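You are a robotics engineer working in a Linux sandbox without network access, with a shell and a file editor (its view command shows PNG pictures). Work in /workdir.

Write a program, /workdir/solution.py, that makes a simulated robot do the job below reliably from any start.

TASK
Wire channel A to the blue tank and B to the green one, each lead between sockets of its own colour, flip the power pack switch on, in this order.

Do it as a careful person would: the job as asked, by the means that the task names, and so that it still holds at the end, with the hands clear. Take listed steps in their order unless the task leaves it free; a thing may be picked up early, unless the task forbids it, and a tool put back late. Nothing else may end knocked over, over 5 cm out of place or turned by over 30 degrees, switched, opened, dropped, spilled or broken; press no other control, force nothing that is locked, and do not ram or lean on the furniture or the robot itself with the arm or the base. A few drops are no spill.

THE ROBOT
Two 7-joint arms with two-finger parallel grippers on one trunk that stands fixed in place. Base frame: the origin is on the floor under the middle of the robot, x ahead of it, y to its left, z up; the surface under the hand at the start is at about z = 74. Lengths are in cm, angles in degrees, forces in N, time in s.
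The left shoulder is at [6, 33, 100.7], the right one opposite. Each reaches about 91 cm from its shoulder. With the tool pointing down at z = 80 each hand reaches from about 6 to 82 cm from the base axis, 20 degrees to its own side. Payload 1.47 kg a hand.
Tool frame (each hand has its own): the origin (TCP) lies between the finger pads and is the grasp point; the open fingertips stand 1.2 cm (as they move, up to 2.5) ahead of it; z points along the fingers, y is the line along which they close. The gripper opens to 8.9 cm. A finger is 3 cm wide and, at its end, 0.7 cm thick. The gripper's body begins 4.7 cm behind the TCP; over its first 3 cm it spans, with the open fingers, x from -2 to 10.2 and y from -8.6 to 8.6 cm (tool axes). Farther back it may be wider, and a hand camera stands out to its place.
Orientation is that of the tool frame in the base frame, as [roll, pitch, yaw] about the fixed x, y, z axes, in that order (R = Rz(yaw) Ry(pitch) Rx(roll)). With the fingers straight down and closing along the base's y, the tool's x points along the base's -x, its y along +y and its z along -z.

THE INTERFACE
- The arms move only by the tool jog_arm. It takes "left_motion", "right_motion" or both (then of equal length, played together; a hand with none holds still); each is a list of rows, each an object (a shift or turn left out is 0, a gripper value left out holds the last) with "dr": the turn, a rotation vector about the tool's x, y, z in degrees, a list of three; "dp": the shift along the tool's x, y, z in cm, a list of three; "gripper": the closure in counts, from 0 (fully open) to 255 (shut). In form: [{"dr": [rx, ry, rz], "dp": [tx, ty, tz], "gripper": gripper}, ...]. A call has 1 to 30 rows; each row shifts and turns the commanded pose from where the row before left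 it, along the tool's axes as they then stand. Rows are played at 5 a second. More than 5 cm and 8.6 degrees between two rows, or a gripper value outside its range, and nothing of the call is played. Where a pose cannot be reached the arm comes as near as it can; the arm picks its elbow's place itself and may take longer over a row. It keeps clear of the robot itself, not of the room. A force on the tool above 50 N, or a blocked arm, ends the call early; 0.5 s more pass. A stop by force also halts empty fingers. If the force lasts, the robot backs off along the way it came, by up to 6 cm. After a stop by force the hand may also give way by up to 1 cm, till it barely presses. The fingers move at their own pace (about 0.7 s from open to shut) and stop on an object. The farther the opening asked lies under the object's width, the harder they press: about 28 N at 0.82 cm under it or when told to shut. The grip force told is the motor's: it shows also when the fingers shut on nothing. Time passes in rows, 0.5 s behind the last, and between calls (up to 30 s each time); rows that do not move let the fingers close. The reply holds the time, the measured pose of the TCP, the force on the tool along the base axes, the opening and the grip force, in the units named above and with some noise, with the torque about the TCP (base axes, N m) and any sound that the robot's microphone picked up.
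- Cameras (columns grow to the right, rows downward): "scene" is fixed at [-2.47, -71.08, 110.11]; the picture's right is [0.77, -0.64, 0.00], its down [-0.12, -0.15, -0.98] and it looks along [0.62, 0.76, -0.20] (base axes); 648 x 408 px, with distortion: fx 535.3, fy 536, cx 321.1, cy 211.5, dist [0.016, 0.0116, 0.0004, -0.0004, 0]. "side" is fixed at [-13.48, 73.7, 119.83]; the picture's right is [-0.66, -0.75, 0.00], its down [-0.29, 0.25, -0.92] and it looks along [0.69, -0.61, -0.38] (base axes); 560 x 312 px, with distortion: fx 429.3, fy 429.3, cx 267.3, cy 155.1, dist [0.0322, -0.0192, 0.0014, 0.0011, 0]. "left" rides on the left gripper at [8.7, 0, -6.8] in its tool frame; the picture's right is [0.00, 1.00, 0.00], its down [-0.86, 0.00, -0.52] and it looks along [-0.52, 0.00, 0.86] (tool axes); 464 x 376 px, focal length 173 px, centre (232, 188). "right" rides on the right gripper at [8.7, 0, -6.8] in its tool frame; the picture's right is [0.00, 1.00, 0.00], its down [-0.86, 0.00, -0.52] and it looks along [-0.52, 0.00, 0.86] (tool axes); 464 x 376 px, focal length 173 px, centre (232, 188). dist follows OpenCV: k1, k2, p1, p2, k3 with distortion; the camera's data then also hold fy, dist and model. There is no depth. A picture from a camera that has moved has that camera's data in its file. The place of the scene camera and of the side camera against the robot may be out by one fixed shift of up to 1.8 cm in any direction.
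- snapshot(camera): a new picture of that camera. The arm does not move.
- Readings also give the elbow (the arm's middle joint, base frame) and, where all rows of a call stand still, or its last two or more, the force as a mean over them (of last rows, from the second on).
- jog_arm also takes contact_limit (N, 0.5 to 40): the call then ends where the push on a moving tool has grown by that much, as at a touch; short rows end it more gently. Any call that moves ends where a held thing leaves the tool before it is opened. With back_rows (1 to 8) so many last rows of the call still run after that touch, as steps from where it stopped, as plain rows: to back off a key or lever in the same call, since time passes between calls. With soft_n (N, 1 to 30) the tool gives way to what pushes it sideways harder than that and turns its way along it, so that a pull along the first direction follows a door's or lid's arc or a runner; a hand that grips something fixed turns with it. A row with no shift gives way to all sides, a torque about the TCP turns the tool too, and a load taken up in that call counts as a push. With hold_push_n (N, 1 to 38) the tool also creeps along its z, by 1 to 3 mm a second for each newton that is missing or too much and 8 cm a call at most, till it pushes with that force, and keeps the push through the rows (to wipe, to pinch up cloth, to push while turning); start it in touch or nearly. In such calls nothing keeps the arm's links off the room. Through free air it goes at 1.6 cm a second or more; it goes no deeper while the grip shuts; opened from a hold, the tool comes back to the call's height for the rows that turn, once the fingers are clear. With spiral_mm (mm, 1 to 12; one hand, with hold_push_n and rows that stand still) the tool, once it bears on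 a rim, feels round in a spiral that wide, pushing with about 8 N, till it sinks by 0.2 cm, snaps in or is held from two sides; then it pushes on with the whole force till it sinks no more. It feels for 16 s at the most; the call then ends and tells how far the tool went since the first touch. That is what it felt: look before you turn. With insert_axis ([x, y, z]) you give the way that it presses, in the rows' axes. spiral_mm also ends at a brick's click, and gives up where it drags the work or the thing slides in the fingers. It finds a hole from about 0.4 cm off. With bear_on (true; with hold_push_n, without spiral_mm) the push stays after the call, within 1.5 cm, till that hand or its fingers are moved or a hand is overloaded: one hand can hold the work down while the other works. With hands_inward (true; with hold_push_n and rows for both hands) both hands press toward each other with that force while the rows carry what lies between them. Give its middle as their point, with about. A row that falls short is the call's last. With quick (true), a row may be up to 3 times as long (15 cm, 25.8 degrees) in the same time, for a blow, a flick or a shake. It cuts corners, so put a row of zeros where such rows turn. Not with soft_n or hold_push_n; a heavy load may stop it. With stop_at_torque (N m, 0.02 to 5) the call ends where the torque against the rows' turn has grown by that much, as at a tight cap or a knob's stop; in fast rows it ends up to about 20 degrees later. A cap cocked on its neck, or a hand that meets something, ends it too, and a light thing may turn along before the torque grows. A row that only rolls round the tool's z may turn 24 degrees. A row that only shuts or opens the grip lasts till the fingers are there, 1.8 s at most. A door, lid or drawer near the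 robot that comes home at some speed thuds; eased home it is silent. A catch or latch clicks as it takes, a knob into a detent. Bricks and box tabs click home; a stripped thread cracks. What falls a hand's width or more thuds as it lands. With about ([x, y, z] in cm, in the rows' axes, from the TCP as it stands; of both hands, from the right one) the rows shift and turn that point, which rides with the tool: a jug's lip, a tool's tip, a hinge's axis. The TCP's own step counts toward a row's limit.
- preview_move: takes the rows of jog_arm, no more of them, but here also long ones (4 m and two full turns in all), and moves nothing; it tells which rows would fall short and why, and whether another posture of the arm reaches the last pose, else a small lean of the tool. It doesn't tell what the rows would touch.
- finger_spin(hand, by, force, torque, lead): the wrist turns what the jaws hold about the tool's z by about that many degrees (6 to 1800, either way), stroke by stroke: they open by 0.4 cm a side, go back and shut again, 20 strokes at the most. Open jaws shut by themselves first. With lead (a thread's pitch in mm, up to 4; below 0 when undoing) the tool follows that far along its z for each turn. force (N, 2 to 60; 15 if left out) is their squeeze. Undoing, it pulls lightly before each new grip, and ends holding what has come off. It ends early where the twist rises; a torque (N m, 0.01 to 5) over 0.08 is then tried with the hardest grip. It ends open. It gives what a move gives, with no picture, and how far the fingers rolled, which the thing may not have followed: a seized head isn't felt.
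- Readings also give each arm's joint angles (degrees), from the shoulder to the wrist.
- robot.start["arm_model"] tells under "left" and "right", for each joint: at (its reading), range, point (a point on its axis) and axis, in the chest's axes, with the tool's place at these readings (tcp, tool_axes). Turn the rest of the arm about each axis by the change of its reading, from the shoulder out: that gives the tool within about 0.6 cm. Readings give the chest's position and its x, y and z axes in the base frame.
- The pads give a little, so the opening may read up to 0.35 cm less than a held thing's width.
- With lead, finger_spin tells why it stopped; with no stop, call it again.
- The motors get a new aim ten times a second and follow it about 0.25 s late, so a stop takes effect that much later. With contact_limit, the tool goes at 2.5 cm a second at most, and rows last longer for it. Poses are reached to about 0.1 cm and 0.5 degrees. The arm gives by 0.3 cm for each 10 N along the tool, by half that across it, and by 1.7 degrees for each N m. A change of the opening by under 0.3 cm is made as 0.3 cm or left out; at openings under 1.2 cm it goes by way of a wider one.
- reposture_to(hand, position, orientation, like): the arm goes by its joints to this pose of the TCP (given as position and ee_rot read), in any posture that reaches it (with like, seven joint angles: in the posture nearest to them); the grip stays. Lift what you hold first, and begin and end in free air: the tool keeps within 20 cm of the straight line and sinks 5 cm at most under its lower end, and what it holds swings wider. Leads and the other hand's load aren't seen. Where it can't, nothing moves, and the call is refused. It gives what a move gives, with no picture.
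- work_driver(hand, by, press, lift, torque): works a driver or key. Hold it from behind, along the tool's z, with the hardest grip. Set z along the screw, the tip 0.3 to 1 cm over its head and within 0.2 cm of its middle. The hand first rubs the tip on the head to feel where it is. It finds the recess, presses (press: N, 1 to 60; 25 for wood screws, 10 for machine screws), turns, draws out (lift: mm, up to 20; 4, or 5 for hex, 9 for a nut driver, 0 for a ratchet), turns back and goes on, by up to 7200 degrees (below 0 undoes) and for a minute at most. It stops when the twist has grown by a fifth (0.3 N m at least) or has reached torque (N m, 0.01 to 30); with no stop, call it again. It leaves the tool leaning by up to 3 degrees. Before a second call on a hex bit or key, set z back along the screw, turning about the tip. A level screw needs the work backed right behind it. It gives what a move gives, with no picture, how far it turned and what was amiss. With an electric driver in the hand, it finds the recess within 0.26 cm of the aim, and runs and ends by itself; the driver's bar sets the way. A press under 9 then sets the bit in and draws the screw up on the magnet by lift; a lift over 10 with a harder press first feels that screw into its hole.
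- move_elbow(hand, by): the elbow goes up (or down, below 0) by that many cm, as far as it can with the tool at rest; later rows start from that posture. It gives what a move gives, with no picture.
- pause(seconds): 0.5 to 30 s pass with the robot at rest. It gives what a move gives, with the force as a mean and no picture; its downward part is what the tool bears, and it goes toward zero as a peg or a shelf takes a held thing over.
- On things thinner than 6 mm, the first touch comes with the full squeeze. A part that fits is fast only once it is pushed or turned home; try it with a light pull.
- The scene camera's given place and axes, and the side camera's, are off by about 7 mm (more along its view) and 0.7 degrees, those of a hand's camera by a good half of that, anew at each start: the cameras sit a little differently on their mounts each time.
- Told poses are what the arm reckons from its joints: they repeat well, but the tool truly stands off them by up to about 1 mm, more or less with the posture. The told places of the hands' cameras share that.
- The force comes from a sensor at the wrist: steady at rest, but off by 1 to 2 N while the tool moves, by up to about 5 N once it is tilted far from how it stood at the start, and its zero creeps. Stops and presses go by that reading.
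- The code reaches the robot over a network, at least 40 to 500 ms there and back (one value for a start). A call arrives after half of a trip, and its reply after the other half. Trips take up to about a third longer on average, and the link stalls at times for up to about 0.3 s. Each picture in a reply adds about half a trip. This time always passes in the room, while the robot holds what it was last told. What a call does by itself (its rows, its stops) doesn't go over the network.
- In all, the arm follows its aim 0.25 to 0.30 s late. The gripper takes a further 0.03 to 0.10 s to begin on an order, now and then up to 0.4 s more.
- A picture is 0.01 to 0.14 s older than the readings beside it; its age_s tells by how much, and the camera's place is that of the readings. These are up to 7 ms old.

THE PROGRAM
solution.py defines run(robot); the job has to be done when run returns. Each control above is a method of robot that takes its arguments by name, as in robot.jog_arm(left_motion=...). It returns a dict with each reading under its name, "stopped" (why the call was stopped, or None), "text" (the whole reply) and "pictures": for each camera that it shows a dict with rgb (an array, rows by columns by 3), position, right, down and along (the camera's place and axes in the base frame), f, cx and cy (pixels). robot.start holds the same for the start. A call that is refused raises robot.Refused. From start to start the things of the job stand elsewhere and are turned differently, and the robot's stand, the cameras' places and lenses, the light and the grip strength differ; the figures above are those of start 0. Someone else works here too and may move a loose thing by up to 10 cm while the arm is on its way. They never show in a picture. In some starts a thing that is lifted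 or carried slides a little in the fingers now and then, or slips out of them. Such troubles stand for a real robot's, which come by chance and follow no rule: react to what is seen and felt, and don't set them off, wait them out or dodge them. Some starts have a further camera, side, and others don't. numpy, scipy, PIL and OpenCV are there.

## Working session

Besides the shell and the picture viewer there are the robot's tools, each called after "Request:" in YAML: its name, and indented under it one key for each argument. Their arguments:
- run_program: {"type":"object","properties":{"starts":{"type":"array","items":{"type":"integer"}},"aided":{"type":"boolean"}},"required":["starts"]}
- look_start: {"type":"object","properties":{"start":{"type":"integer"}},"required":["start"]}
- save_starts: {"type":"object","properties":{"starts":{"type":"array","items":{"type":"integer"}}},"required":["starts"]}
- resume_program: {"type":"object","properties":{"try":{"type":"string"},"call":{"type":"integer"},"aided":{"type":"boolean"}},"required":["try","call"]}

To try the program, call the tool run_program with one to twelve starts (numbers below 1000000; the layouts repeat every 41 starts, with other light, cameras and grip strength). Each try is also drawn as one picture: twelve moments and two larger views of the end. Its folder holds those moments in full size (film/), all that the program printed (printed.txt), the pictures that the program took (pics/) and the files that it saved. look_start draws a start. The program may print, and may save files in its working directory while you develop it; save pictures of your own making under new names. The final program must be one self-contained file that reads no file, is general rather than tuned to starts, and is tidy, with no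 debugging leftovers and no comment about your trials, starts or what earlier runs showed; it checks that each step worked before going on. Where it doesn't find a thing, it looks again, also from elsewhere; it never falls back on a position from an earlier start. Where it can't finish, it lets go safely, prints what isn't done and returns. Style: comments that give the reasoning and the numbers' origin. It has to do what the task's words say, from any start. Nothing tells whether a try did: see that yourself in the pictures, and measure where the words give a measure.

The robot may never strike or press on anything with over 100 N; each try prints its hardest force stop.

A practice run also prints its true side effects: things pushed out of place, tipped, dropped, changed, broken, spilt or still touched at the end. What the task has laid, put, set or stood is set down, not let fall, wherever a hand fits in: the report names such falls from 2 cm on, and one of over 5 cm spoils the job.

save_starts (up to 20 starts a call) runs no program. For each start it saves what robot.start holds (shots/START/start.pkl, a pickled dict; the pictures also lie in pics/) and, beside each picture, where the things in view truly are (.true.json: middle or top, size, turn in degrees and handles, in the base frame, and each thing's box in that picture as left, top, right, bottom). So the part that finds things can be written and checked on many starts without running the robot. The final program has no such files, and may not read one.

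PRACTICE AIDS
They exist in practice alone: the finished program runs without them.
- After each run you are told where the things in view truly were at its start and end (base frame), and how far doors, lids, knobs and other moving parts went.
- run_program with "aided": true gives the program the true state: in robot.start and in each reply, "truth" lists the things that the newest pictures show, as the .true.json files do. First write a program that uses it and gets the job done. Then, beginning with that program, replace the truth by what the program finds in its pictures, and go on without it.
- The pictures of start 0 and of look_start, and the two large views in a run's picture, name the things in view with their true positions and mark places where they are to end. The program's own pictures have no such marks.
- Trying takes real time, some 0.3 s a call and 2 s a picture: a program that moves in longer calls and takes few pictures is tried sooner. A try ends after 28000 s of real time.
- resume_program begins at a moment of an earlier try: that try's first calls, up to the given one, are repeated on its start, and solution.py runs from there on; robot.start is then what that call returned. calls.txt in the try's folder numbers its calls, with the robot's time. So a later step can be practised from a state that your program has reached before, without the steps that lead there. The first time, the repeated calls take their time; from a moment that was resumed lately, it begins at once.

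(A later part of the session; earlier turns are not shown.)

```bash
cd /workdir && cat src/50_bench.py src/60_job.py
```

```text
# ---------------------------------------------------------------- what is known of the bench

class Bench:
    """The places of the things, kept up to date by looking, and the plans that follow from them."""

    def __init__(self):
        self.pack = Case("pack", (18.0, 21.0, 9.2))
        self.pack.sockets = [Socket(self.pack, *socket) for socket in PACK_SOCKETS]
        self.tanks = [Case(name, (12.2, 21.4, 9.4)) for name in ("blue", "green")]
        for tank in self.tanks:
            tank.sockets = [Socket(tank, tank.name, *socket) for socket in TANK_SOCKETS]
        self.cases = [self.pack] + self.tanks
        self.edge = None        # x of the bench's near edge
        self.loose = []         # the plugs that are in no socket
        self.tops = []          # the latest views of the bench, newest first

    def find_cases(self, views, cases):
        """Place these cases anew. Tells whether all of them were found."""
        places = [(find_pack if case is self.pack else find_tank)(case, views) for case in cases]
        for case, place in zip(cases, places):
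            if place is not None:
                case.place = place
        return all(place is not None for place in places)

    def top_view(self, view):
        solids = [case.corners(margin=0.3) for case in self.cases]
        solids += [socket.seated() + 1.4 * PLUG_PARTS[0] @ level_axes(case.place[2])
                   for case in self.cases for socket in case.sockets if socket.plug]
        eye = view.eye()
        top = TopView(view, np.r_[eye[:2], PLUG_Z], min(1.6 * (eye[2] - TABLE), 45), solids,
                      self.edge + 0.3)
        self.tops = [top] + self.tops[:11]
        return top

    def observe(self, hand):
        """Look from where the hand is. Returns the loose plugs that were seen."""
        return follow(self.loose, self.top_view(hand.look()))

    def clutter(self, points):
        """1 where a lead lay when the place was last seen, or where it never was seen."""
        taken = np.ones(points.shape[:-1])
        for top in reversed(self.tops):
            taken = np.where(top.at(top.shown, points), top.at(top.taken, points), taken)
        return taken

    def room(self, points):
        """Distance from the nearest case."""
        return np.min([case.distance(points) for case in self.cases], axis=0)

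    def clearance(self, pose, opening, plug):
        """How near a hand at this pose comes to the cases, or to other plugs than this."""
        tcp, axes = tool_frame(pose)
        points = tcp + hand_points(opening) @ axes.T
        return min(thing.distance(points).min()
                   for thing in self.cases + self.loose if thing is not plug)

    def plan_grip(self, plug):
        """The best grip on a plug that touches nothing else, or None."""
        options = []
        for opening, along in product((3.0, 2.0), (-0.25, 1.0, 2.0, -1.8)):
            # Where the fingers come down and shut, less the plug's own shadow.
            sides = np.arange(1.3, opening / 2 + 1.0, 0.12)
            swept = box(along + np.arange(-1.7, 1.8, 0.12), np.r_[sides, -sides], (0,))
            cables = self.clutter(plug.centre + swept @ level_axes(plug.yaw)).mean()
            gap = 0.42 if cables > 0.02 else 0.12       # over the bench, and over a cable
            for tilt, lean in product((TILT, 0, 20, 30), (0, 10, -10, 16, -16, 21, -21)):
                slope, roll = np.sin(np.radians([tilt, abs(lean)]))
                height = gap + FINGER_HALF * slope + (opening / 2 + 0.75) * roll
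                # How far the higher finger reaches down the plug's side, where it does most.
                bite = BODY_WIDTH - height - 0.6 * roll + min(along + 1.1, 1.1) * slope
                tips = np.r_[(plug.centre + along * ahead(plug.yaw))[:2], TABLE + height]
                square = (along, tilt, lean, gap) == (-0.25, TILT, 0, 0.12)
                cost = 4 * cables + abs(along) / 10 + tilt / 200 - opening / 50 - bite - square
                if bite > 0.2:
                    options.append((cost, Grip(make_pose(tips, plug.yaw, tilt, lean), opening, square)))
        options.sort(key=lambda option: option[0])
        return next((grip for _, grip in options
                     if self.clearance(grip.pose, grip.opening, plug) > 0.45), None)

    def free_spot(self, near, yaw):
        """A bare place for a plug with room for the hand all round, close to a point."""
        spots = box(np.arange(self.edge + 6, 80), near[1] + np.arange(-20, 21), (PLUG_Z,))
        spots = spots[self.room(spots + 4 * UP) > 5]
        patch = box(np.arange(-4, 4.6, 0.25), np.arange(-3.25, 3.3, 0.25), (0,)) @ level_axes(yaw)
        cost = (300 * self.clutter(spots[:, None] + patch).mean(1)
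                + 5 * np.maximum(11 - self.room(spots), 0)
                + np.linalg.norm(spots[:, :2] - near[:2], axis=1))
        return spots[cost.argmin()]

    def route(self, start, goal):
        """Poses that carry a plug to a goal low over the bench, bending away from the cases."""
        start, end = raised(start, SOCKET_Z), raised(goal, SOCKET_Z)
        for back in range(0, 20, 2):
            way = [shifted(pose, [-back, 0, 0]) for pose in (start, end)]
            # The plug and the fingers swing in a circle of 4 cm as the hand turns.
            if self.room(np.linspace(*way, 30)[:, :3]).min() > 5.5:
                break
        return [start, *way, goal] if back else [start, goal]


# ---------------------------------------------------------------- the job

class Job:
    def __init__(self, robot):
        readings = dict(robot.start)
        self.hands = [Hand(robot, readings, name) for name in ("left", "right")]
        self.bench = Bench()
        self.leads = {}         # for each colour, the left and the right lead's two plugs

    # ------------------------------------------------------------ looking

    def survey(self):
        """Calibrate the cameras; find the cases, the bench's edge and the four leads."""
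        bench, views = self.bench, []

        def look_from(x, y, z, yaw, tilt, middle=0.0):
            for hand in self.hands:
                hand.travel(make_pose([x, middle + y * hand.side, z], yaw * hand.side, tilt))
                views.append(hand.look())

        for hand in self.hands:
            views.append(hand.look())
            hand.camera.search_mount(views[-1].rgb)
            calibrate(hand.camera, views[-1:])
        # With the camera toward the robot, a hand looks at the cases' fronts.
        for x, y, z in ((50, 20, 96), (58, 28, 98), (42, 16, 100), (44, 34, 104)):
            look_from(x, y, z, -180, -15)
            if bench.find_cases(views[-2:], [case for case in bench.cases if case.place is None]):
                break
        else:
            raise Trouble("the power pack and both tanks were not found")
        x, middle, _ = bench.pack.place
        look_from(x - 14, 24, 92, -120, TILT, middle)
        for hand in self.hands:
            calibrate(hand.camera, [v for v in views if v.camera is hand.camera], bench.cases)

        limit = min(case.corners()[:, 0].min() for case in bench.cases) - 5
        for back, y in ((20, 22), (10, 32), (24, 34), (12, 20)):
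            bench.edge = bench.edge or find_edge(views[:2], limit) or find_edge(views[-2:], limit)
            if bench.edge:
                tops = [bench.top_view(view) for view in views[-6:]]
                plugs = {colour: count_plugs(tops, colour)[:4] for colour in ("black", "red")}
                bench.loose = plugs["black"] + plugs["red"]
                if len(bench.loose) == 8:
                    self.leads = {colour: pair_up(plugs[colour]) for colour in plugs}
                    return
            look_from(x - back, y, 94, -90, 25, middle)
        raise Trouble("the four leads were not found")

    def find_case_again(self, hand, case):
        """Look afresh for a case that is not where it was."""
        hand.rise()
        hand.grip(WIDE)
        for back, left in ((10, 0), (18, 8), (18, -8), (4, 0)):
            hand.travel(make_pose(case.to_base([-back, left, 96]), 180, -15))
            view = hand.look()
            if self.bench.find_cases([view], [case]):
                any(align(view, socket) for socket in case.sockets if not socket.plug)
                return
        raise Trouble(f"the {case.name} case was not found again")

    def find_plug(self, hand, plug):
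        """Look at a plug from above where it was last seen, then from round about."""
        for forward, left, turn, up in ((0, 0, 0, 0), (-8, 0, 0, 8), (0, 0, 60, 8), (8, 0, 0, 14),
                                        (-10, 10, -40, 14), (-10, -10, 40, 14), (-22, 0, 0, 14)):
            tips = plug.centre + np.array([forward, left, 0]) @ level_axes(plug.yaw)
            hand.travel(raised(make_pose(tips, plug.yaw + turn), HIGH + up))
            if plug in self.bench.observe(hand):
                return
        raise Trouble(f"a {plug.colour} plug was not found again")

    def is_home(self, view, socket):
        """Whether a view from above shows a plug all the way in this socket."""
        yaw, place = socket.case.place[2], socket.seated()
        top = TopView(view, place, 7, [socket.case.corners(margin=0.15)])
        match = top.matcher(socket.colour, place)
        score, out = max((match([*(place - out * ahead(yaw) + side * ahead(yaw + 90))[:2], yaw]), out)
                         for out in np.arange(-0.6, 1.5, 0.1) for side in (-0.3, -0.15, 0, 0.15, 0.3))
        return score > 0.5 and out < 0.45

    # ------------------------------------------------------------ handling plugs

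    def take(self, hand, plug):
        """Take a plug off the bench. Returns the grip, or None if the hand is still empty."""
        bench = self.bench
        hand.rise()
        hand.grip(3.0)
        self.find_plug(hand, plug)
        first = bench.plan_grip(plug)
        if first is None:
            self.drag_out(hand, plug)
            return None
        # A second look from close by gives the place to a millimetre.
        above = shifted(first.pose, 5 * UP)
        if not (hand.travel(raised(above)) and hand.move(above) and plug in bench.observe(hand)):
            return None
        grip = bench.plan_grip(plug)
        if grip is None or np.linalg.norm(grip.pose[:2] - first.pose[:2]) > 4:
            return None
        hand.grip(grip.opening)
        hand.move(shifted(grip.pose, 2.5 * UP), contact_limit=8)
        hand.nudge(grip.pose[:3] - hand.pose()[:3], 0.4, contact_limit=5)
        hand.grip(0)
        if not hand.holds() or hand.pose()[2] > grip.pose[2] + 0.6:
            hand.grip(grip.opening)
            return None
        tcp, axes = hand.frame()
        grip.pose, grip.axes = hand.pose(), level_axes(hand.pose()[3]) @ axes
        grip.centre = (plug.centre - tcp) @ axes * [1, 0, 1]    # the jaws centre and align it
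        grip.square &= abs(hand.read("opening") - BODY_WIDTH) < 0.2
        return grip

    def drag_out(self, hand, plug):
        """Draw a plug that the jaws can't get round away from what is nearest, under a fingertip."""
        bench = self.bench
        pose = max((make_pose(plug.centre + 1.6 * UP, plug.yaw + turn, 0) for turn in range(0, 360, 30)),
                   key=lambda pose: min(bench.clearance(shifted(pose, -UP), 0.0, plug), 2))
        way = max((4 * ahead(yaw) for yaw in range(0, 360, 20)), key=lambda way: sum(
            min(thing.distance(plug.centre + way), 9) for thing in bench.cases + bench.loose
            if thing is not plug) + min(plug.centre[0] + way[0] - bench.edge, 6))
        hand.grip(0)
        if hand.travel(raised(pose)) and hand.move(pose, contact_limit=5):
            hand.nudge(-1.5 * UP, 0.15, contact_limit=3)
            hand.nudge(way, 0.5, hold_push_n=4)

    def carry(self, hand, *poses):
        """Carry a plug, stopping if its lead catches. Tells whether it arrived in the hand."""
        route = self.bench.route(hand.pose(), poses[0])
        return hand.move(*route, *poses[1:], contact_limit=TUG) and hand.holds()

    def set_down(self, hand, plug, grip, near=None):
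        """Lay a held plug on a bare place, or where the hand is if it can't get there."""
        if hand.holds():
            here = hand.pose()
            spot = self.bench.free_spot(here if near is None else near, here[3])
            pose = np.r_[spot[:2], grip.pose[2] + 0.1, here[3], grip.pose[4:]]
            # Coming down forward, the plug lands ahead of its own cable.
            if not self.carry(hand, raised(shifted(pose, -3 * ahead(here[3])), SOCKET_Z), pose):
                if hand.holds():
                    hand.move(raised(hand.pose(), pose[2]), contact_limit=TUG)
        plug.centre, plug.yaw = np.r_[hand.pose()[:2], PLUG_Z], hand.pose()[3]
        hand.grip(grip.opening)
        hand.rise()

    def bring(self, hand, grip, socket):
        """Carry a held plug to face a socket from where the camera sees both."""
        pose = make_pose(socket.mouth(), socket.case.place[2])
        tcp, axes = tool_frame(pose)
        pin = tcp + axes @ grip.to_tool(PIN_TIP)
        return self.carry(hand, shifted(pose, pose[:3] - STAND_OFF * ahead(pose[3]) - pin))

    def insert(self, hand, grip, socket):
        """Push a held plug home from in front of its socket, or come back out with it."""
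        frame, mouth = level_axes(socket.case.place[2]), socket.mouth()

        def pin():
            """The pin's tip from the socket's mouth: in, to the left, up."""
            tcp, axes = hand.frame()
            return frame @ (tcp + axes @ grip.to_tool(PIN_TIP) - mouth)

        # The jaws fix the pin sideways, so a miss is most likely one of height.
        for left, up in ((0, 0), (0, -0.25), (0, 0.25), (0.2, 0), (-0.2, 0), (0, -0.5), (0, 0.5)):
            for depth in (-1.0, -0.4):
                if not hand.nudge(([depth, left, up] - pin()) @ frame, contact_limit=TUG):
                    return False
            zero, load, home = hand.read("contact_force"), np.zeros(3), False
            for _ in range(30):
                # Give way sideways. Once in, bear down, which keeps a light tank from sliding.
                sink = min(load[2] + 0.7 * load[0], 0) if pin()[0] > 0.7 else 0
                going = hand.nudge(np.array([0.22, 0.02 * load[1], 0.02 * sink]) @ frame)
                load = frame @ (hand.read("contact_force") - zero)
                home = "snap" in hand.readings["heard"]
                missed = -load[0] > 6.5 and pin()[0] < 0.28     # the hole is free for 0.35 cm
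                if home or missed or not going or np.linalg.norm(load) > 44 or pin()[0] > 2.4:
                    break
            if home:
                hand.nudge(load * [0.035, 0.02, 0.01] @ frame)  # the arm's give, in cm for each N
                return True
            hand.nudge((0.04 * load[0] - 0.6 - pin()[0]) * frame[0], 0.4)
            if not (missed and hand.holds()):
                break
        return False

    def plug_in(self, hand, plug, socket):
        """One try at getting a loose plug home in a socket. It ends with an empty hand."""
        grip = self.take(hand, plug)
        if grip is None:
            return
        found = True
        if grip.square and self.bring(hand, grip, socket):
            view = hand.look()
            found, slide = align(view, socket), slide_in_hand(view, grip)
            if found and slide is not None and abs(slide) < 0.35:
                grip.centre = grip.to_tool([slide, 0, 0])
                if self.insert(hand, grip, socket):
                    hand.grip(2.6)
                    socket.plug = plug
                    self.bench.loose.remove(plug)
                    self.check(hand, [socket])
                    return
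        # A fresh grip from the flat bench puts a crooked or shifted plug right.
        self.set_down(hand, plug, grip)
        if not found:
            self.find_case_again(hand, socket.case)

    def check(self, hand, sockets):
        """Look at plugs in one case from above; one that is not home counts as loose again."""
        case = sockets[0].case
        middle = np.mean([socket.left for socket in sockets])
        for back, left in ((11, 0), (15, 3), (13, -3)):
            hand.travel(make_pose(case.to_base([-back, middle + left, HIGH]), case.place[2]))
            view = hand.look()
            sockets = [socket for socket in sockets if not self.is_home(view, socket)]
            if not sockets:
                return
            self.find_case_again(hand, case)
        for socket in sockets:
            plug, socket.plug = socket.plug, None
            plug.centre, plug.yaw = case.to_base([-5, socket.left, PLUG_Z]), case.place[2]
            self.bench.loose.append(plug)

    def fill(self, hand, plug, socket):
        """Get a plug home in a socket, first clearing the plugs that its lead would cover."""
        for other in self.bench.loose:
            for _ in range(3):
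                if other is not plug and socket.overhangs(other):
                    grip = self.take(hand, other)
                    if grip:
                        self.set_down(hand, other, grip, other.centre - 6 * ahead(other.yaw))
        for _ in range(10):
            self.plug_in(hand, plug, socket)
            if socket.plug:
                return
        raise Trouble(f"the {socket.colour} plug would not go home at {socket.name}")

    # ------------------------------------------------------------ the steps

    def wire(self, channel, tank):
        """Join a channel to a tank with the two leads on the tank's side, by the hand there."""
        side = int(tank.place[1] < self.bench.pack.place[1])
        hand = self.hands[side]
        self.hands[1 - side].park()
        outlets = [socket for socket in self.bench.pack.sockets if socket.name == channel]
        # The lead nearer the cases goes first, or the other would come to lie on it.
        leads = sorted((pair[side] for pair in self.leads.values()),
                       key=lambda lead: -lead[0].centre[0] - lead[1].centre[0])
        joints = []
        for lead in leads:
            # Its near end goes to the tank: then a loop round a tank's foot opens.
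            ends = sorted(lead, key=lambda plug: plug.centre[0])
            joints += zip(ends, [s for s in tank.sockets + outlets if s.colour == ends[0].colour])
        for _ in range(3):
            for plug, socket in joints:
                if not socket.plug:
                    self.fill(hand, plug, socket)
            self.check(hand, outlets)
            self.check(hand, tank.sockets)
            if all(socket.plug for _, socket in joints):
                return
        raise Trouble("a plug keeps coming out")

    def switch_on(self):
        """Press the rocker's rear end, marked I, down with the heel of the shut fingertips."""
        pack, tilt = self.bench.pack, 25
        hand = min(self.hands, key=lambda hand: abs(hand.pose()[1] - pack.place[1]))
        heel = FINGER_HALF * np.array([np.cos(np.radians(tilt)), 0, np.sin(np.radians(tilt))])
        for _ in range(3):
            hand.grip(0)
            pose = make_pose(pack.to_base(heel + [ROCKER_BACK + 1.2, 0, ROCKER_Z + 1]),
                             pack.place[2], tilt)
            if hand.travel(raised(pose, HIGH + 1)) and hand.move(pose, contact_limit=5):
                zero, clicked = hand.read("contact_force"), False
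                for _ in range(15):
                    going = hand.nudge(-0.2 * UP)
                    clicked = "click" in hand.readings["heard"]
                    if clicked or not going or (hand.read("contact_force") - zero)[2] > 38:
                        break
                # That end stands 0.35 cm over the rocker's middle when off, under it when on.
                down = hand.pose()[2] - heel[2] < ROCKER_Z + 0.15
                hand.move(raised(pose, HIGH + 1))
                if clicked and down:
                    return
            self.find_case_again(hand, pack)
        raise Trouble("the rocker did not click over")

    def let_go(self):
        """Lay down whatever a hand still holds, and take both hands away."""
        for hand in self.hands:
            with suppress(hand.robot.Refused):
                if hand.holds():
                    hand.move(raised(hand.pose(), PLUG_Z), contact_limit=TUG)
                hand.grip(3.0)
                hand.park()


def run(robot):
    job = Job(robot)
    blue, green = job.bench.tanks
    steps = [("finding the things", job.survey),
             ("wiring channel A to the blue tank", lambda: job.wire("A", blue)),
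             ("wiring channel B to the green tank", lambda: job.wire("B", green)),
             ("switching the power pack on", job.switch_on)]
    try:
        while steps:
            steps[0][1]()
            print("Done:", steps.pop(0)[0])
    except (Trouble, robot.Refused) as trouble:
        print(f"Stopped: {trouble}. Not done:", ", ".join(name for name, _ in steps))
    job.let_go()
```

```bash
cd /workdir && cat dev/wrap.py dev/mk.sh dev/lib.py dev/e8.py dev/show.py; ls runs dev
```

```text
# ---- dev wrapper
import pickle as _pk, time as _tm, traceback as _tb, builtins as _bi
np.set_printoptions(precision=2,suppress=True,linewidth=220)
def dbg(*a):
    with open('dbg.txt','a') as f: _bi.print(*a,file=f)
class _Spy:
    def __init__(s,r): s._r=r; s.start=r.start; s.Refused=r.Refused; s.log=[]; s.last=dict(r.start); s.n=0; s.t0=_tm.time()
    def __getattr__(s,name):
        def f(**k):
            L=getattr(s._r,name)(**k); s.n+=1
            who='/'.join(x.name for x in _tb.extract_stack()[-6:-1] if x.name not in('play','look','run','_run','<listcomp>','<module>','main','g'))
            if name=='snapshot':
                c=k['camera'];d={a:v for a,v in s.last.items() if a not in('pictures','text','arm_model')}
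                d.update({a:v for a,v in L.items() if a!='pictures'});d['pic']=L['pictures'][c];d['cam']=c;d['tag']=who.split('/')[-1]
                s.log.append(d);dbg('#%d'%s.n,'SNAP',len(s.log)-1,c,who)
            elif name!='preview_move':
                s.last.update(L);h=k.get('hand') or ('left' if 'left_motion' in k else 'right')
                if not (who.split('/')[-1]=='nudge' and not L['stopped']): dbg('#%d'%s.n,'t%.0f/%.0f'%(L['time_s'],_tm.time()-s.t0),name[:3],h[0],who,L[h+'_position'],L[h+'_ee_rot'],'F',L[h+'_contact_force'],'op',L[h+'_opening'],np.round(L[h+'_joint angles']).astype(int),L['stopped'] or '',L.get('heard',''))
            return L
        return f
_run=run
def run(robot):
    global SPY
    SPY=_Spy(robot)
    try: _run(SPY)
    except Exception: dbg(_tb.format_exc()); raise
    finally: _pk.dump(SPY.log,open('log.pkl','wb'))
def _sh(x):
    if isinstance(x,Plug): return f'<{x.colour} {x.centre[:2].round(2)} {x.yaw:.0f}>'
    if isinstance(x,Socket): return f'<{x.name} {x.colour} {x.case.place}>'
    if isinstance(x,Case): return f'<{x.name} {x.place}>'
    if isinstance(x,Grip): return f'<grip {x.pose} {x.opening} {x.square} {x.centre}>'
    if isinstance(x,(list,tuple)): return '['+' '.join(filter(None,map(_sh,x)))+']'
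    if isinstance(x,(float,np.floating)): return '%.2f'%x
    if x is None or isinstance(x,(bool,np.bool_,str,int,np.ndarray)): return str(x)
    return ''
def _trace(owner,name,pre=False):
    f=globals()[name] if owner is None else getattr(owner,name)
    def g(*a,**k):
        if pre: dbg('>>',name,_sh(a))
        r=f(*a,**k);dbg('==',name,'' if pre else _sh(a),'->',_sh(r));return r
    if owner is None: globals()[name]=g
    else: setattr(owner,name,g)
if 'Job' in globals():
    for _n in('take','set_down','insert','drag_out','find_case_again','fill'):_trace(Job,_n,True)
    for _o,_n in((Job,'is_home'),(Bench,'observe'),(Bench,'plan_grip'),(Bench,'free_spot'),(Bench,'find_cases'),(None,'align'),(None,'slide_in_hand'),(None,'pair_up'),(None,'find_edge')):_trace(_o,_n)
    _nudge=Hand.nudge
    def nudge(s,shift,*a,**k):
        r=_nudge(s,shift,*a,**k);L=_tb.sys._getframe(1).f_locals
        if 'pin' in L and callable(L['pin']): dbg('  .%d'%SPY.n,'pin',L['pin'](),'F',L['frame']@s.read('contact_force'),s.pose()[3:].round(1),s.readings['heard'])
        else: dbg('  .%d'%SPY.n,s.pose(),'F',s.read('contact_force'),s.readings['heard'])
        return r
    Hand.nudge=nudge
    _look=Hand.look
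    def look(s):
        v=_look(s)
        if s.holds():
            for t in SPY.log[-1].get('truth') or []:
                if 'plug' in t['name'] and np.linalg.norm(t['centre']-s.pose()[:3])<3: dbg('   true in hand',(t['centre']-.35*ahead(s.pose()[3])-v.tcp)@v.axes,t['tilt'])
        return v
    Hand.look=look
cd /workdir; cat src/*.py > solution.py; [ "$1" = final ] || cat dev/wrap.py >> solution.py; python -m py_compile solution.py; wc -l solution.py
import glob,pickle,json,time,sys,os
exec(''.join(open(f).read() for f in sorted(glob.glob('/workdir/src/*.py'))))
sys.path.insert(0,'/workdir/dev')
from sheet import sheet
np.set_printoptions(precision=2,suppress=True,linewidth=200)
def mkview(d,cams):
    h=d['cam'];return View(cams[h],d['pic']['rgb'],np.array(d[h+'_position']),Rotation.from_euler('xyz',d[h+'_ee_rot'],degrees=True).as_matrix(),d[h+'_opening'])
def load(run):
    L=pickle.load(open(run+'/log.pkl','rb'));cams={}
    for d in L:
        if d['cam'] in('left','right') and d['cam'] not in cams:
            c=cams[d['cam']]=Camera(d['pic']);c.search_mount(d['pic']['rgb']);calibrate(c,[mkview(d,cams)])
    return L,cams,[mkview(d,cams) if d['cam'] in cams else None for d in L]
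def mkcases():
    C=[Case('blue',(12.2,21.4,9.4)),Case('pack',(18,21,9.2)),Case('green',(12.2,21.4,9.4))]
    for c in C[::2]: c.sockets=[Socket(c,c.name,'black',6),Socket(c,c.name,'red',-6)]
    c=C[1];c.sockets=[Socket(c,n,k,l) for n,k,l in(('A','black',7.1),('A','red',2.9),('B','black',-2.9),('B','red',-7.1))]
    return C
def trueplace(name,tr):
    T={t['name']:t for t in tr}
    if name=='pack':
        t=T['power pack switch'];yaw=np.degrees(np.arctan2(-t['axis'][0],t['axis'][1]));return np.r_[(t['centre']-2.3*ahead(yaw))[:2],yaw]
    t=T.get(name+' blotting tank')
    return np.r_[(t['centre']-6.1*ahead(t['yaw']+90))[:2],t['yaw']+90] if t else None
def trueplugs(tr):
    ends=[np.array(q) for t in tr if 'corners' in t for q in t['corners']];out=[]
    for t in tr:
        if 'plug' in t['name'] and ends:
            c=np.array(t['centre']);e=min(ends,key=lambda q:abs(np.linalg.norm(q-c)-2.65));u=(c-e)/np.linalg.norm(c-e)
            ok=abs(np.linalg.norm(c-e)-2.65)<0.2
            out.append(Plug(t['name'].split()[0],c-0.35*u*ok,np.degrees(np.arctan2(u[1],u[0])) if ok else np.nan))
    return out
def run(robot):
    R=dict(robot.start);robot.start['pictures']=robot.snapshot(camera='left')['pictures'];h=Hand(robot,R,'left')
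    frame=level_axes(12.39);mouth=np.array([49.89,25.2,78.8])+6*frame[1];tip=np.array([.33,0,2.32])+3.2*np.array([.985,0,.174])
    def pin(): t,a=h.frame();return frame@(t+a@tip-mouth)
    a0=h.frame()[1];load=np.zeros(3)
    for i in range(30):
        t,a=h.frame();sink=min(load[2]+RATIO*load[0]-ADD,0) if pin()[0]>.7 else 0
        dr=.8*Rotation.from_matrix(a.T@a0).as_rotvec(degrees=True)*(load[0]<-8)
        h.play([{'dp':(np.array([.22 if load[0]>-8 else .13,.02*load[1],.02*sink])@frame@a).tolist(),'dr':dr.tolist()}],about=(tip-[.6,0,.1]).tolist())
        t,a=h.frame();F=h.read('contact_force');load=frame@F;M=frame@(100*h.read('moment')-np.cross(a@tip,F))
        tr=robot.snapshot(camera='side')['truth'] if load[0]<-11 else []
        if i>4: dbg('@',pin(),'F',load.round(1),'M',M.round(0),h.pose()[3:].round(1),R['heard'],[(t['centre'],t['tilt']) for t in tr if 'blue' in t['name'] or ('plug' in t['name'] and t['centre'][2]>77)])
        if R['heard'] or load[0]<-30 or pin()[0]>2.4:break
import sys,pickle,cv2
sys.path.insert(0,'/workdir/dev')
from sheet import sheet
L=pickle.load(open(sys.argv[1]+'/log.pkl','rb'));sc=float(sys.argv[2]);cols=int(sys.argv[3])
idx=list(map(int,sys.argv[4:])) or range(len(L))
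sheet([cv2.resize(L[i]['pic']['rgb'],None,fx=sc,fy=sc,interpolation=cv2.INTER_CUBIC if sc>1 else cv2.INTER_AREA) for i in idx],cols,'view/a.png',['%d %s'%(i,L[i]['tag']) for i in idx])
dev:
ba.py
base.py
cal9.pkl
e1.py
e2.py
e3.py
e4.py
e5.py
e6.py
e7.py
e8.py
lib.py
m1.py
m2.py
m3.py
m4.py
m5.py
mk.sh
sheet.py
show.py
stats.py
t.py
t_cases.py
t_plugs.py
wrap.py

runs:
002_start16
003_start1
003_start17
003_start3
004_start17
005_start17
006_start17
007_start17
008_start17
009_start1
009_start12
009_start13
009_start14
009_start2
009_start5
009_start6
009_start9
010_start16
010_start18
010_start7
011_start17
011_start4
012_start17
013_start17
```

```bash
cd /workdir && grep '@' runs/012_start17/dbg.txt | cut -c1-230; echo; grep '@' runs/013_start17/dbg.txt | cut -c1-230; echo; grep -n -A22 '>> insert' runs/011_start4/dbg.txt | cut -c1-150 | head -60
```

```text
@ [-0.15  0.02 -0.08] F [-0.1  0.3 -0.1] M [-6. -2. -0.] [12.   0.3 10.3]  []
@ [ 0.08 -0.06 -0.08] F [0.  0.1 0.2] M [-4.  4.  1.] [12.   0.3 10.3]  []
@ [ 0.27  0.01 -0.05] F [-1.5 -0.8  2. ] M [-16.   3.  -3.] [12.   0.3 10.3]  []
@ [ 0.37 -0.03 -0.01] F [-2.7 -0.4  1.6] M [-7.  5. -1.] [11.9  0.3 10.2]  []
@ [ 0.48  0.01 -0.03] F [-4.4 -0.8  2.3] M [-2.  4.  1.] [11.9  0.4 10.1]  []
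@ [ 0.74 -0.02 -0.04] F [-5.5  0.3  3.3] M [-4.  5.  1.] [12.   0.4 10.1]  []
@ [ 0.96 -0.02 -0.04] F [-6.1 -0.6  4.3] M [0. 4. 3.] [12.   0.4 10.2]  []
@ [ 1.04  0.   -0.03] F [-9.3 -0.6  6. ] M [-0.  5.  3.] [11.9  0.4 10.1]  []
@ [ 1.08  0.   -0.03] F [-12.    0.5   7.7] M [-1.  5.  3.] [12.   0.5 10. ]  [([46.9, 30.7, 78.8], 90, -127.0), ([55.8, 26.5, 79.3], 0, -78.0)]
@ [ 1.15 -0.03 -0.05] F [-15.1  -0.1   9.3] M [-8.  7.  1.] [11.8  0.5  9.9]  [([46.9, 30.7, 78.8], 90, -110.0), ([55.8, 26.5, 79.3], 0, -78.0)]
@ [ 1.25 -0.01 -0.06] F [-16.9  -0.1   8. ] M [-8. -2. -2.] [12.1  0.5  9.5]  [([47.0, 30.7, 78.8], 90, -71.0), ([55.8, 26.5, 79.3], 0, -78.0)]
@ [ 1.28 -0.02 -0.14] F [-23.1   0.8  12.2] M [-4. 11.  2.] [12.3  0.5  9. ]  [([47.1, 30.7, 78.8], 91, -144.0), ([55.8, 26.5, 79.3], 0, -78.0)]
@ [ 1.48 -0.   -0.19] F [-20.7   0.4   9.9] M [-6. 18.  1.] [12.3  0.5  8.8]  [([47.2, 30.8, 78.8], 91, -153.0), ([55.8, 26.5, 79.3], 0, -78.0)]
@ [ 1.52 -0.01 -0.21] F [-24.4   0.7  12.6] M [-4. 22.  1.] [12.2  0.5  8.7]  [([47.3, 30.8, 78.7], 91, -151.0), ([55.8, 26.5, 79.3], 0, -78.0)]
@ [ 1.65 -0.01 -0.25] F [-26.1   0.   14.9] M [-9. 50. -1.] [12.2  0.5  8.4]  [([47.4, 30.8, 78.7], 92, -154.0), ([55.9, 26.5, 79.3], 0, -78.0)]
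@ [-0.42  0.05 -0.05] F [ 1.1 -0.7 -7.1] M [ -8. -11.  57.] [13.2  0.   9.7]  []
@ [-0.37  0.08 -0.05] F [-2.9  1.3 -6.9] M [ -5. -10.  40.] [12.9  0.2  9.4]  []
@ [-0.31  0.13 -0.05] F [-7.2  3.6 -4.4] M [-6. -4. 15.] [12.6  0.3  9.2]  []
@ [-0.12  0.23 -0.03] F [-8.3  4.1 -3.8] M [-3. -1.  4.] [12.6  0.4  9.1]  []
@ [ 0.05  0.32 -0.02] F [-7.2  3.6 -4.3] M [-1.  1.  3.] [12.4  0.4  9.3]  []
@ [ 0.32  0.37 -0.03] F [-7.8  4.7 -3.6] M [-5. -0. -0.] [12.4  0.4  9.3]  []
@ [ 0.5   0.45 -0.04] F [-8.2  3.5 -3.4] M [-1.  0.  1.] [12.3  0.4  9.3]  []
@ [ 0.79  0.53 -0.06] F [-7.3  4.6 -4.5] M [-5.  1. -5.] [12.5  0.8  9.7]  []
@ [ 0.9   0.55 -0.02] F [-10.1   3.6  -1.6] M [-3. -1. -9.] [12.3  0.7  9.8]  []
@ [ 1.16  0.61 -0.03] F [-10.1   4.3  -1.4] M [ -5.  -0. -16.] [12.2  0.7  9.8] snap []

@ [ 0.74 -0.02 -0.04] F [-5.5  0.3  3.3] M [-4.  5.  1.] [12.   0.4 10.1]  []
@ [ 0.97 -0.02 -0.04] F [-6.6 -0.5  4.7] M [1. 3. 3.] [12.   0.4 10.2]  []
@ [ 1.06  0.   -0.04] F [-10.    1.    8.5] M [1. 3. 2.] [12.1  0.1  9.9]  []
@ [ 1.07  0.01 -0.03] F [-11.4  -0.1   8.3] M [-3.  1.  1.] [12.1  0.6 10.1]  [([46.9, 30.7, 78.8], 90), ([55.8, 26.5, 79.3], 0)]
@ [ 1.17 -0.02 -0.04] F [-14.6   0.2  11.1] M [-3. 10.  2.] [12.   0.3 10.4]  [([47.0, 30.7, 78.8], 91), ([55.8, 26.5, 79.3], 0)]
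@ [ 1.17 -0.02 -0.08] F [-15.2   0.5  12.4] M [-4. 17.  1.] [11.9  0.   9.9]  [([47.0, 30.7, 78.8], 91), ([55.8, 26.5, 79.3], 0)]
@ [ 1.17 -0.02 -0.1 ] F [-18.2   0.1  13.4] M [-5. 14.  3.] [11.8  0.6  9.8]  [([47.0, 30.7, 78.7], 91), ([55.8, 26.5, 79.3], 0)]
@ [ 1.19 -0.03 -0.12] F [-22.    0.8  17.2] M [-5. 39.  2.] [11.8  0.4 10.1]  [([47.0, 30.7, 78.7], 92), ([55.8, 26.5, 79.3], 0)]
@ [ 1.21 -0.02 -0.17] F [-23.2   0.1  16.7] M [ 1. 34. -3.] [12.   0.3  9.6]  [([47.0, 30.7, 78.7], 92), ([55.8, 26.5, 79.3], 0)]
@ [ 1.22 -0.02 -0.16] F [-24.3   0.7  19.1] M [-1. 53.  3.] [11.9  0.3 10.2]  [([47.0, 30.7, 78.7], 92), ([55.8, 26.5, 79.3], 0)]
@ [ 1.25 -0.   -0.2 ] F [-26.7   0.9  20.9] M [ 1. 67. -6.] [12.   0.2 10. ]  [([47.0, 30.7, 78.7], 92), ([55.8, 26.5, 79.3], 0)]
@ [ 1.33 -0.03 -0.27] F [-26.9   0.9  20.2] M [-5. 71. -3.] [12.   0.2  9.8]  [([47.0, 30.7, 78.7], 92), ([55.8, 26.5, 79.3], 0)]
@ [ 1.42 -0.04 -0.36] F [-28.2  -0.4  19.2] M [-7. 63. 11.] [11.8  0.1 10. ]  [([47.0, 30.7, 78.7], 92), ([55.8, 26.5, 79.3], 0)]
@ [ 1.58 -0.01 -0.4 ] F [-27.5   0.7  19.3] M [-4. 61. -4.] [12.   0.5 10.6]  [([47.0, 30.7, 78.7], 92), ([55.8, 26.5, 79.3], 0)]
@ [ 1.66 -0.02 -0.49] F [-28.5  -0.2  19. ] M [-9. 61.  8.] [11.9  0.4 10.1]  [([47.0, 30.7, 78.7], 92), ([55.8, 26.5, 79.3], 0)]
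@ [ 1.78 -0.03 -0.58] F [-28.4   0.7  18.8] M [-5. 66.  4.] [11.9  0.4 10. ]  [([47.0, 30.7, 78.7], 92), ([55.8, 26.5, 79.3], 0)]
@ [ 1.91 -0.01 -0.66] F [-28.6   0.8  18.8] M [-4. 60. -4.] [12.1  0.4 10.1]  [([47.0, 30.7, 78.7], 92), ([55.8, 26.5, 79.3], 0)]
@ [ 2.37  0.04 -0.74] F [-20.4   1.4  15.2] M [-20.  74. -39.] [11.7  0.3 10.5]  [([47.3, 30.9, 78.7], 92), ([56.1, 26.5, 79.3], 0)]
@ [ 2.53  0.05 -0.76] F [-21.1   2.8  15.7] M [-17.  57. -45.] [11.8  0.1 10.4]  [([47.5, 30.9, 78.7], 92), ([56.2, 26.6, 79.3], 0)]

38:>> insert [<grip [  40.5    12.47   74.38 -113.5    -0.     10.1 ] 3.0 True [ 0.32 -0.    2.33]> <blue black [57.92 31.55 -0.17]>]
39-  .24 pin [-1.02 -0.06  0.04] F [-0.2 -0.   0.3] [-0.1 -0.2  9.8] 
40-  .25 pin [-0.36  0.03  0.02] F [-0.4 -0.5  0.1] [-0.1 -0.1  9.7] 
41-  .26 pin [-0.22  0.04  0.04] F [-0.6 -0.3  0.2] [-0.  -0.2  9.8] 
42-  .27 pin [0.02 0.02 0.02] F [-0.5 -0.3 -0.1] [-0.  -0.2  9.7] 
43-  .28 pin [0.16 0.01 0.  ] F [-0.8 -0.6 -0.3] [-0.1 -0.2  9.7] 
44-  .29 pin [ 0.42 -0.03 -0.01] F [-2.89 -1.81  0.7 ] [-0.2 -0.2  9.6] 
45-  .30 pin [ 0.58 -0.05 -0.01] F [-4.19 -1.71  1.6 ] [-0.2 -0.2  9.6] 
46-  .31 pin [ 0.83 -0.03 -0.03] F [-4.   -1.11  1.4 ] [-0.1 -0.2  9.6] 
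47-  .32 pin [ 0.96 -0.05 -0.  ] F [-5.1  -0.61  2.  ] [-0.1 -0.2  9.6] 
48-  .33 pin [ 1.06 -0.03  0.01] F [-7.9  -1.02  2.8 ] [-0.1 -0.2  9.5] 
49-  .34 pin [ 1.22 -0.03 -0.03] F [-11.69  -1.83   5.8 ] [-0.1 -0.2  9.5] 
50-  .35 pin [ 1.41 -0.05 -0.02] F [-12.2   -1.34   6.2 ] [-0.1 -0.2  9.5] 
51-  .36 pin [ 1.57 -0.03 -0.04] F [-11.6   -1.43   6.4 ] [-0.1 -0.2  9.5] snap
52-  .37 pin [ 1.57 -0.02 -0.04] F [-4.8  -0.81  2.9 ] [-0.1 -0.1  9.7] 
53-== insert  -> True
54-#38 t72/103 jog l fill/plug_in/grip [55.61, 37.55, 81.03] [179.9, -9.8, -0.1] F [-0.5, -0.2, 0.2] op 2.59 [ 38  20 -42 130  29  29 -27]  
55-#39 t73/104 jog l check/travel/rise/move [55.58, 37.5, 89.92] [179.9, -9.8, -0.1] F [-0.6, -0.3, -0.2] op 2.59 [ 46   6 -52 127  10  40 -12]  
56-#40 t75/105 jog l plug_in/check/travel/move [46.52, 37.46, 89.91] [-179.7, -10.3, -0.1] F [-0.3, -0.2, 0.2] op 2.59 [ 40 -19 -46 145 -20  39   8]  
57-#41 SNAP 9 left fill/plug_in/check
58-== is_home [<blue black [57.92 31.55 -0.17]>] -> True
59-== fill  -> None
60->> fill [<black [44.9  10.31] -113> <A black [56.84  4.49 14.85]>]
--
82:>> insert [<grip [  45.09   10.56   74.36 -110.1     0.     10.  ] 3.0 True [0.28 0.   2.3 ]> <A black [56.84  4.57 14.81]>]
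83-  .54 pin [-1.04 -0.02 -0.07] F [-0.3  -0.34 -0.3 ] [14.8  0.  10.1] 
84-  .55 pin [-0.39 -0.02  0.05] F [-0.15 -0.17  0.  ] [14.8  0.  10.1] 
85-  .56 pin [-0.16  0.04  0.06] F [-0.3  -0.34  0.2 ] [14.8  0.  10.1] 
86-  .57 pin [0.12 0.01 0.04] F [-0.17 -0.26  0.2 ] [14.8  0.  10.1] 
87-  .58 pin [ 0.28 -0.03  0.02] F [-1.11 -1.46 -0.5 ] [14.6  0.  10.1] 
88-  .59 pin [ 0.37 -0.03  0.  ] F [-4.31 -1.45  0.9 ] [14.7  0.  10. ] 
89-  .60 pin [ 0.5  -0.03 -0.01] F [-7.2   0.15  2.2 ] [14.7  0.   9.9] 
90-  .61 pin [ 0.78 -0.04  0.  ] F [-6.2  0.4  1.8] [14.8  0.   9.9] 
91-  .62 pin [ 0.92 -0.03 -0.02] F [-6.58 -0.23  1.7 ] [14.7  0.   9.9] 
92-  .63 pin [ 1.04 -0.04 -0.01] F [-11.94   1.4    5.7 ] [14.8  0.1  9.8] 
93-  .64 pin [ 1.09 -0.03  0.01] F [-16.81   1.75   9.5 ] [14.7  0.   9.8] 
94-  .65 pin [ 1.15 -0.05 -0.01] F [-19.71   2.52  10.6 ] [14.7  0.1  9.7] 
95-  .66 pin [ 1.37 -0.03 -0.07] F [-18.39   1.65   9.6 ] [14.6  0.1  9.6] 
96-  .67 pin [ 1.63 -0.04 -0.07] F [-19.82   1.72  12.1 ] [14.8  0.3  9.5] snap
97-  .68 pin [ 1.63 -0.03 -0.06] F [-1.85 -3.86  2.7 ] [14.7  0.1 10. ] 
98-== insert  -> True
99-#69 t116/178 jog l fill/plug_in/grip [52.86, 10.84, 80.96] [-180.0, -9.9, 14.6] F [-0.1, -0.1, 0.2] op 2.59 [ 94  50 -72 120  58  49   5]  
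100-#70 t117/179 jog l check/travel/rise/move [52.71, 10.99, 89.85] [180.0, -10.0, 15.1] F [-0.2, -0.4, 0.3] op 2.59 [101  45 -86 118  48  58  10]  
101-#71 t119/180 jog l plug_in/check/travel/move [44.1, 8.56, 89.94] [-180.0, -10.0, 14.7] F [-0.2, -0.3, 0.5] op 2.59 [124  47 -97 130  48  58  15]  
102-#72 SNAP 13 left fill/plug_in/check
103-== is_home [<A black [56.84  4.57 14.81]>] -> False
104->> find_case_again [<pack [56.84  4.57 14.81]>]
```

```bash
cd /workdir && for r in 004 005 006 007 008; do echo "== $r"; ls runs/${r}_start17; wc -l runs/${r}_start17/*.txt; done; cat dev/e6.py | head -40
```

```text
== 004
calls.txt
dbg.txt
film
film.png
log.pkl
pics
printed.txt
solution.py
  111 runs/004_start17/calls.txt
  146 runs/004_start17/dbg.txt
    0 runs/004_start17/printed.txt
  257 total
== 005
calls.txt
dbg.txt
film
film.png
pics
printed.txt
solution.py
  47 runs/005_start17/calls.txt
  34 runs/005_start17/dbg.txt
   0 runs/005_start17/printed.txt
  81 total
== 006
calls.txt
dbg.txt
film
film.png
pics
printed.txt
solution.py
  74 runs/006_start17/calls.txt
  34 runs/006_start17/dbg.txt
   0 runs/006_start17/printed.txt
 108 total
== 007
calls.txt
dbg.txt
film
film.png
pics
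printed.txt
solution.py
  58 runs/007_start17/calls.txt
  39 runs/007_start17/dbg.txt
   0 runs/007_start17/printed.txt
  97 total
== 008
calls.txt
dbg.txt
film
film.png
log.pkl
pics
printed.txt
solution.py
  47 runs/008_start17/calls.txt
  36 runs/008_start17/dbg.txt
   0 runs/008_start17/printed.txt
  83 total
def run(robot):
    R=dict(robot.start);H=[Hand(robot,R,n) for n in('left','right')]
    def both(f):
        rows=[h.rows([f(h.side)]) for h in H];n=max(map(len,rows));rows=[r+[{}]*(n-len(r)) for r in rows]
        H[0].note(robot.jog_arm(left_motion=rows[0],right_motion=rows[1]))
        for h in H:h.look()
    for h in H:h.look()
    both(lambda s:make_pose([50,20*s,96],-180*s,-15))
    both(lambda s:make_pose([46,24*s,92],-120*s,10))
    both(lambda s:make_pose([30,17*s,92],0,30))
    robot.snapshot(camera='scene')
```

```bash
cd /workdir && for r in 005 006 007; do echo "== $r"; cut -c1-200 runs/${r}_start17/dbg.txt | tail -n 26; done
```

```text
== 005
snap 1 side  real 0.5
     [('black plug', [46.1, 30.6, 78.8], 43.0), ('blue blotting tank', [55.8, 26.5, 79.3], -78.0)]
6 [ 0.96 -0.02 -0.01] [180.0, -9.8, 11.6] F [-1.44 -1.02  0.8 ] M [-0.06  0.02 -0.03] [] None
7 [ 1.07 -0.01 -0.02] [-179.9, -9.6, 11.5] F [-4.8  -0.92  2.3 ] M [-0.02  0.   -0.01] [] None
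8 [ 1.12 -0.01 -0.01] [-179.9, -9.6, 11.5] F [-6.19 -0.73  2.6 ] M [-0.04 -0.02 -0.01] [] None
9 [ 1.34 -0.02  0.  ] [-179.9, -9.6, 11.5] F [-5.56 -0.66  2.5 ] M [-0.07  0.07 -0.02] [] None
snap 2 side  real 0.5
     [('black plug', [46.5, 30.6, 78.8], 22.0), ('blue blotting tank', [55.8, 26.5, 79.3], -78.0)]
10 [ 1.45 -0.03 -0.03] [-179.9, -9.7, 11.6] F [-5.61 -0.44  4.  ] M [-0.03  0.03  0.  ] [] None
11 [ 1.61 -0.02  0.01] [-179.9, -9.5, 11.5] F [-7.24 -0.4   3.3 ] M [-0.1   0.03 -0.02] [] None
12 [ 1.66 -0.02  0.  ] [-179.9, -9.6, 11.5] F [-9.71 -0.49  6.3 ] M [-0.04  0.02  0.  ] [] None
13 [ 1.67 -0.02  0.  ] [-179.9, -9.6, 11.5] F [-10.79  -0.26   6.5 ] M [-0.06  0.01  0.  ] [] None
snap 3 side  real 0.6
     [('black plug', [46.9, 30.7, 78.8], 17.0), ('blue blotting tank', [55.8, 26.5, 79.3], -78.0)]
14 [ 1.74 -0.    0.  ] [-179.8, -9.4, 11.5] F [-13.77  -0.34   7.6 ] M [-0.06  0.02  0.  ] [] None
15 [ 1.82 -0.01  0.  ] [-179.8, -9.3, 11.4] F [-15.95  -0.49   8.8 ] M [-0.04  0.06  0.  ] [] None
16 [ 1.87 -0.01 -0.01] [-179.8, -9.3, 11.5] F [-17.96   0.65  10.  ] M [-0.01  0.04  0.04] [] None
17 [ 2.08 -0.01  0.01] [-179.8, -9.3, 11.4] F [-15.73  -0.44   8.4 ] M [-0.05  0.01  0.01] [] None
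snap 4 side  real 0.5
     [('black plug', [47.3, 30.8, 78.8], 10.0), ('blue blotting tank', [55.8, 26.5, 79.3], -78.0)]
18 [ 2.25 -0.02 -0.02] [-179.8, -9.3, 11.6] F [-15.96   0.43   9.1 ] M [0.01 0.04 0.05] ['heard: snap'] snap
19 [ 2.28 -0.01 -0.03] [-179.8, -9.1, 11.4] F [-20.44  -0.46  11.3 ] M [-0.02  0.06  0.06] [] None
20 [ 2.29 -0.03 -0.05] [-179.7, -9.0, 11.5] F [-21.29   0.84  11.3 ] M [-0.04  0.08  0.06] [] None
21 [ 2.3  -0.02 -0.07] [-179.7, -8.7, 11.5] F [-23.78   0.66  13.3 ] M [-0.03  0.19  0.09] [] None
snap 5 side  real 0.5
     [('black plug', [47.4, 30.8, 78.8], -90.0), ('blue blotting tank', [55.8, 26.5, 79.3], -78.0)]
== 006
snap 1 side  real 0.5
     [('black plug', [53.1, 6.7, 78.8], -68.0), ('power pack', [65.6, 1.4, 78.6], -81.0)]
6 [0.95 0.02 0.05] [179.9, -10.0, 8.8] F [-3.38  1.04  2.6 ] M [-0.01 -0.01  0.05] [] None
7 [1.02 0.03 0.05] [179.9, -10.0, 8.8] F [-4.75  1.36  3.3 ] M [-0.02  0.03  0.05] [] None
8 [1.04 0.04 0.05] [180.0, -9.9, 8.7] F [-6.03  1.56  3.7 ] M [0.   0.03 0.07] [] None
9 [1.22 0.03 0.05] [179.9, -9.9, 8.7] F [-5.7  1.1  3.4] M [-0.02 -0.01  0.04] [] None
snap 2 side  real 0.5
     [('black plug', [53.5, 6.8, 78.8], -51.0), ('power pack', [65.6, 1.4, 78.6], -81.0)]
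10 [1.44 0.03 0.07] [179.9, -9.9, 8.7] F [-5.55  0.78  3.2 ] M [ 0.01 -0.01  0.05] [] None
11 [1.53 0.04 0.04] [179.9, -9.9, 8.7] F [-7.36  1.47  4.3 ] M [0.01 0.05 0.06] [] None
12 [1.55 0.04 0.05] [180.0, -9.8, 8.7] F [-8.83  1.8   4.6 ] M [0.02 0.02 0.08] [] None
13 [1.61 0.02 0.07] [-180.0, -9.7, 8.7] F [-11.05   2.46   5.4 ] M [0.02 0.07 0.09] [] None
snap 3 side  real 0.5
     [('black plug', [53.9, 6.8, 78.8], -38.0), ('power pack', [65.6, 1.4, 78.6], -81.0)]
14 [1.66 0.01 0.08] [-179.9, -9.7, 8.8] F [-13.17   3.81   6.6 ] M [0.05 0.05 0.14] [] None
15 [1.72 0.   0.07] [-179.8, -9.6, 8.7] F [-15.62   4.3    7.9 ] M [0.07 0.09 0.16] [] None
16 [1.78 0.02 0.06] [-179.7, -9.5, 8.7] F [-18.26   4.92   8.9 ] M [0.04 0.05 0.17] [] None
17 [1.78 0.02 0.07] [-179.7, -9.4, 8.6] F [-19.06   4.94   9.5 ] M [0.07 0.09 0.17] [] None
snap 4 side  real 0.5
     [('black plug', [54.0, 6.8, 78.8], -36.0), ('power pack', [65.6, 1.4, 78.6], -81.0)]
18 [2.11 0.04 0.07] [-179.8, -9.5, 8.6] F [-16.37   4.01   7.9 ] M [0.05 0.11 0.13] ['heard: snap'] snap
19 [2.23 0.02 0.06] [-179.7, -9.5, 8.6] F [-18.95   5.03   9.5 ] M [0.05 0.08 0.17] [] None
20 [2.24 0.02 0.05] [-179.6, -9.3, 8.5] F [-21.29   5.6   10.2 ] M [0.08 0.16 0.19] [] None
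21 [2.25 0.01 0.05] [-179.5, -9.2, 8.6] F [-23.35   7.24  11.3 ] M [0.08 0.2  0.19] [] None
snap 5 side  real 0.5
     [('black plug', [54.4, 6.9, 78.8], -47.0), ('power pack', [65.6, 1.4, 78.6], -81.0)]
== 007
snap 4 side  real 0.5
9 [ 1.66 -0.04 -0.01] [-179.7, -9.5, 11.6] F [-10.2    0.12   2.9 ] None [([55.8, 26.5, 79.3], -78.0)]
10 [ 1.71 -0.04  0.01] [-179.7, -9.3, 11.6] F [-11.77  -0.05   2.2 ] None 
snap 5 side  real 0.5
11 [ 1.77 -0.03  0.03] [-179.7, -9.1, 11.5] F [-14.35   0.29   3.4 ] None [([55.8, 26.5, 79.3], -78.0)]
12 [ 1.91 -0.03  0.03] [-179.6, -8.9, 11.5] F [-14.93   0.     2.3 ] None 
snap 6 side  real 0.5
13 [2.01 0.03 0.05] [-179.6, -8.9, 11.5] F [-16.13   0.57   3.  ] None [([55.9, 26.5, 79.3], -78.0)]
14 [2.13 0.06 0.06] [-179.5, -8.8, 11.6] F [-15.21   1.09   1.4 ] None 
snap 7 side  real 0.6
15 [2.28 0.09 0.02] [-179.5, -8.8, 11.6] F [-14.36   1.21   1.2 ] None [([56.0, 26.6, 79.3], -79.0)]
16 [2.41 0.14 0.03] [-179.5, -8.7, 11.5] F [-14.7    1.08   1.3 ] None 
snap 8 side  real 0.5
17 [2.54 0.19 0.03] [-179.6, -8.8, 11.5] F [-14.62   0.96   0.9 ] None [([56.1, 26.6, 79.3], -79.0)]
18 [2.73 0.27 0.02] [-179.5, -8.7, 11.4] F [-13.42   2.75  -1.4 ] None 
snap 9 side  real 0.8
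19 [2.89 0.4  0.03] [-179.5, -8.8, 11.3] F [-11.27   3.72  -3.3 ] None [([56.4, 26.8, 79.3], -81.0)]
20 [3.22 0.44 0.02] [-179.5, -8.9, 11.2] F [-10.49   3.56  -0.7 ] None 
snap 10 side  real 0.6
21 [3.24 0.45 0.02] [-179.5, -8.9, 11.1] F [-11.49   2.24  -1.6 ] None [([56.6, 26.8, 79.3], -81.0)]
22 [ 3.48  0.48 -0.04] [-179.5, -8.8, 11.0] F [-11.23   2.49  -0.9 ] None 
snap 11 side  real 0.5
23 [ 3.48  0.48 -0.04] [-179.5, -8.8, 11.0] F [-13.27   2.     0.8 ] None [([56.8, 26.8, 79.3], -81.0)]
24 [ 3.77  0.53 -0.05] [-179.5, -8.8, 10.8] F [-11.41   2.12  -0.8 ] None 
snap 12 side  real 0.5
25 [ 3.77  0.53 -0.05] [-179.5, -8.8, 10.8] F [-13.29   2.42   0.7 ] None [([57.0, 26.9, 79.3], -82.0)]
```

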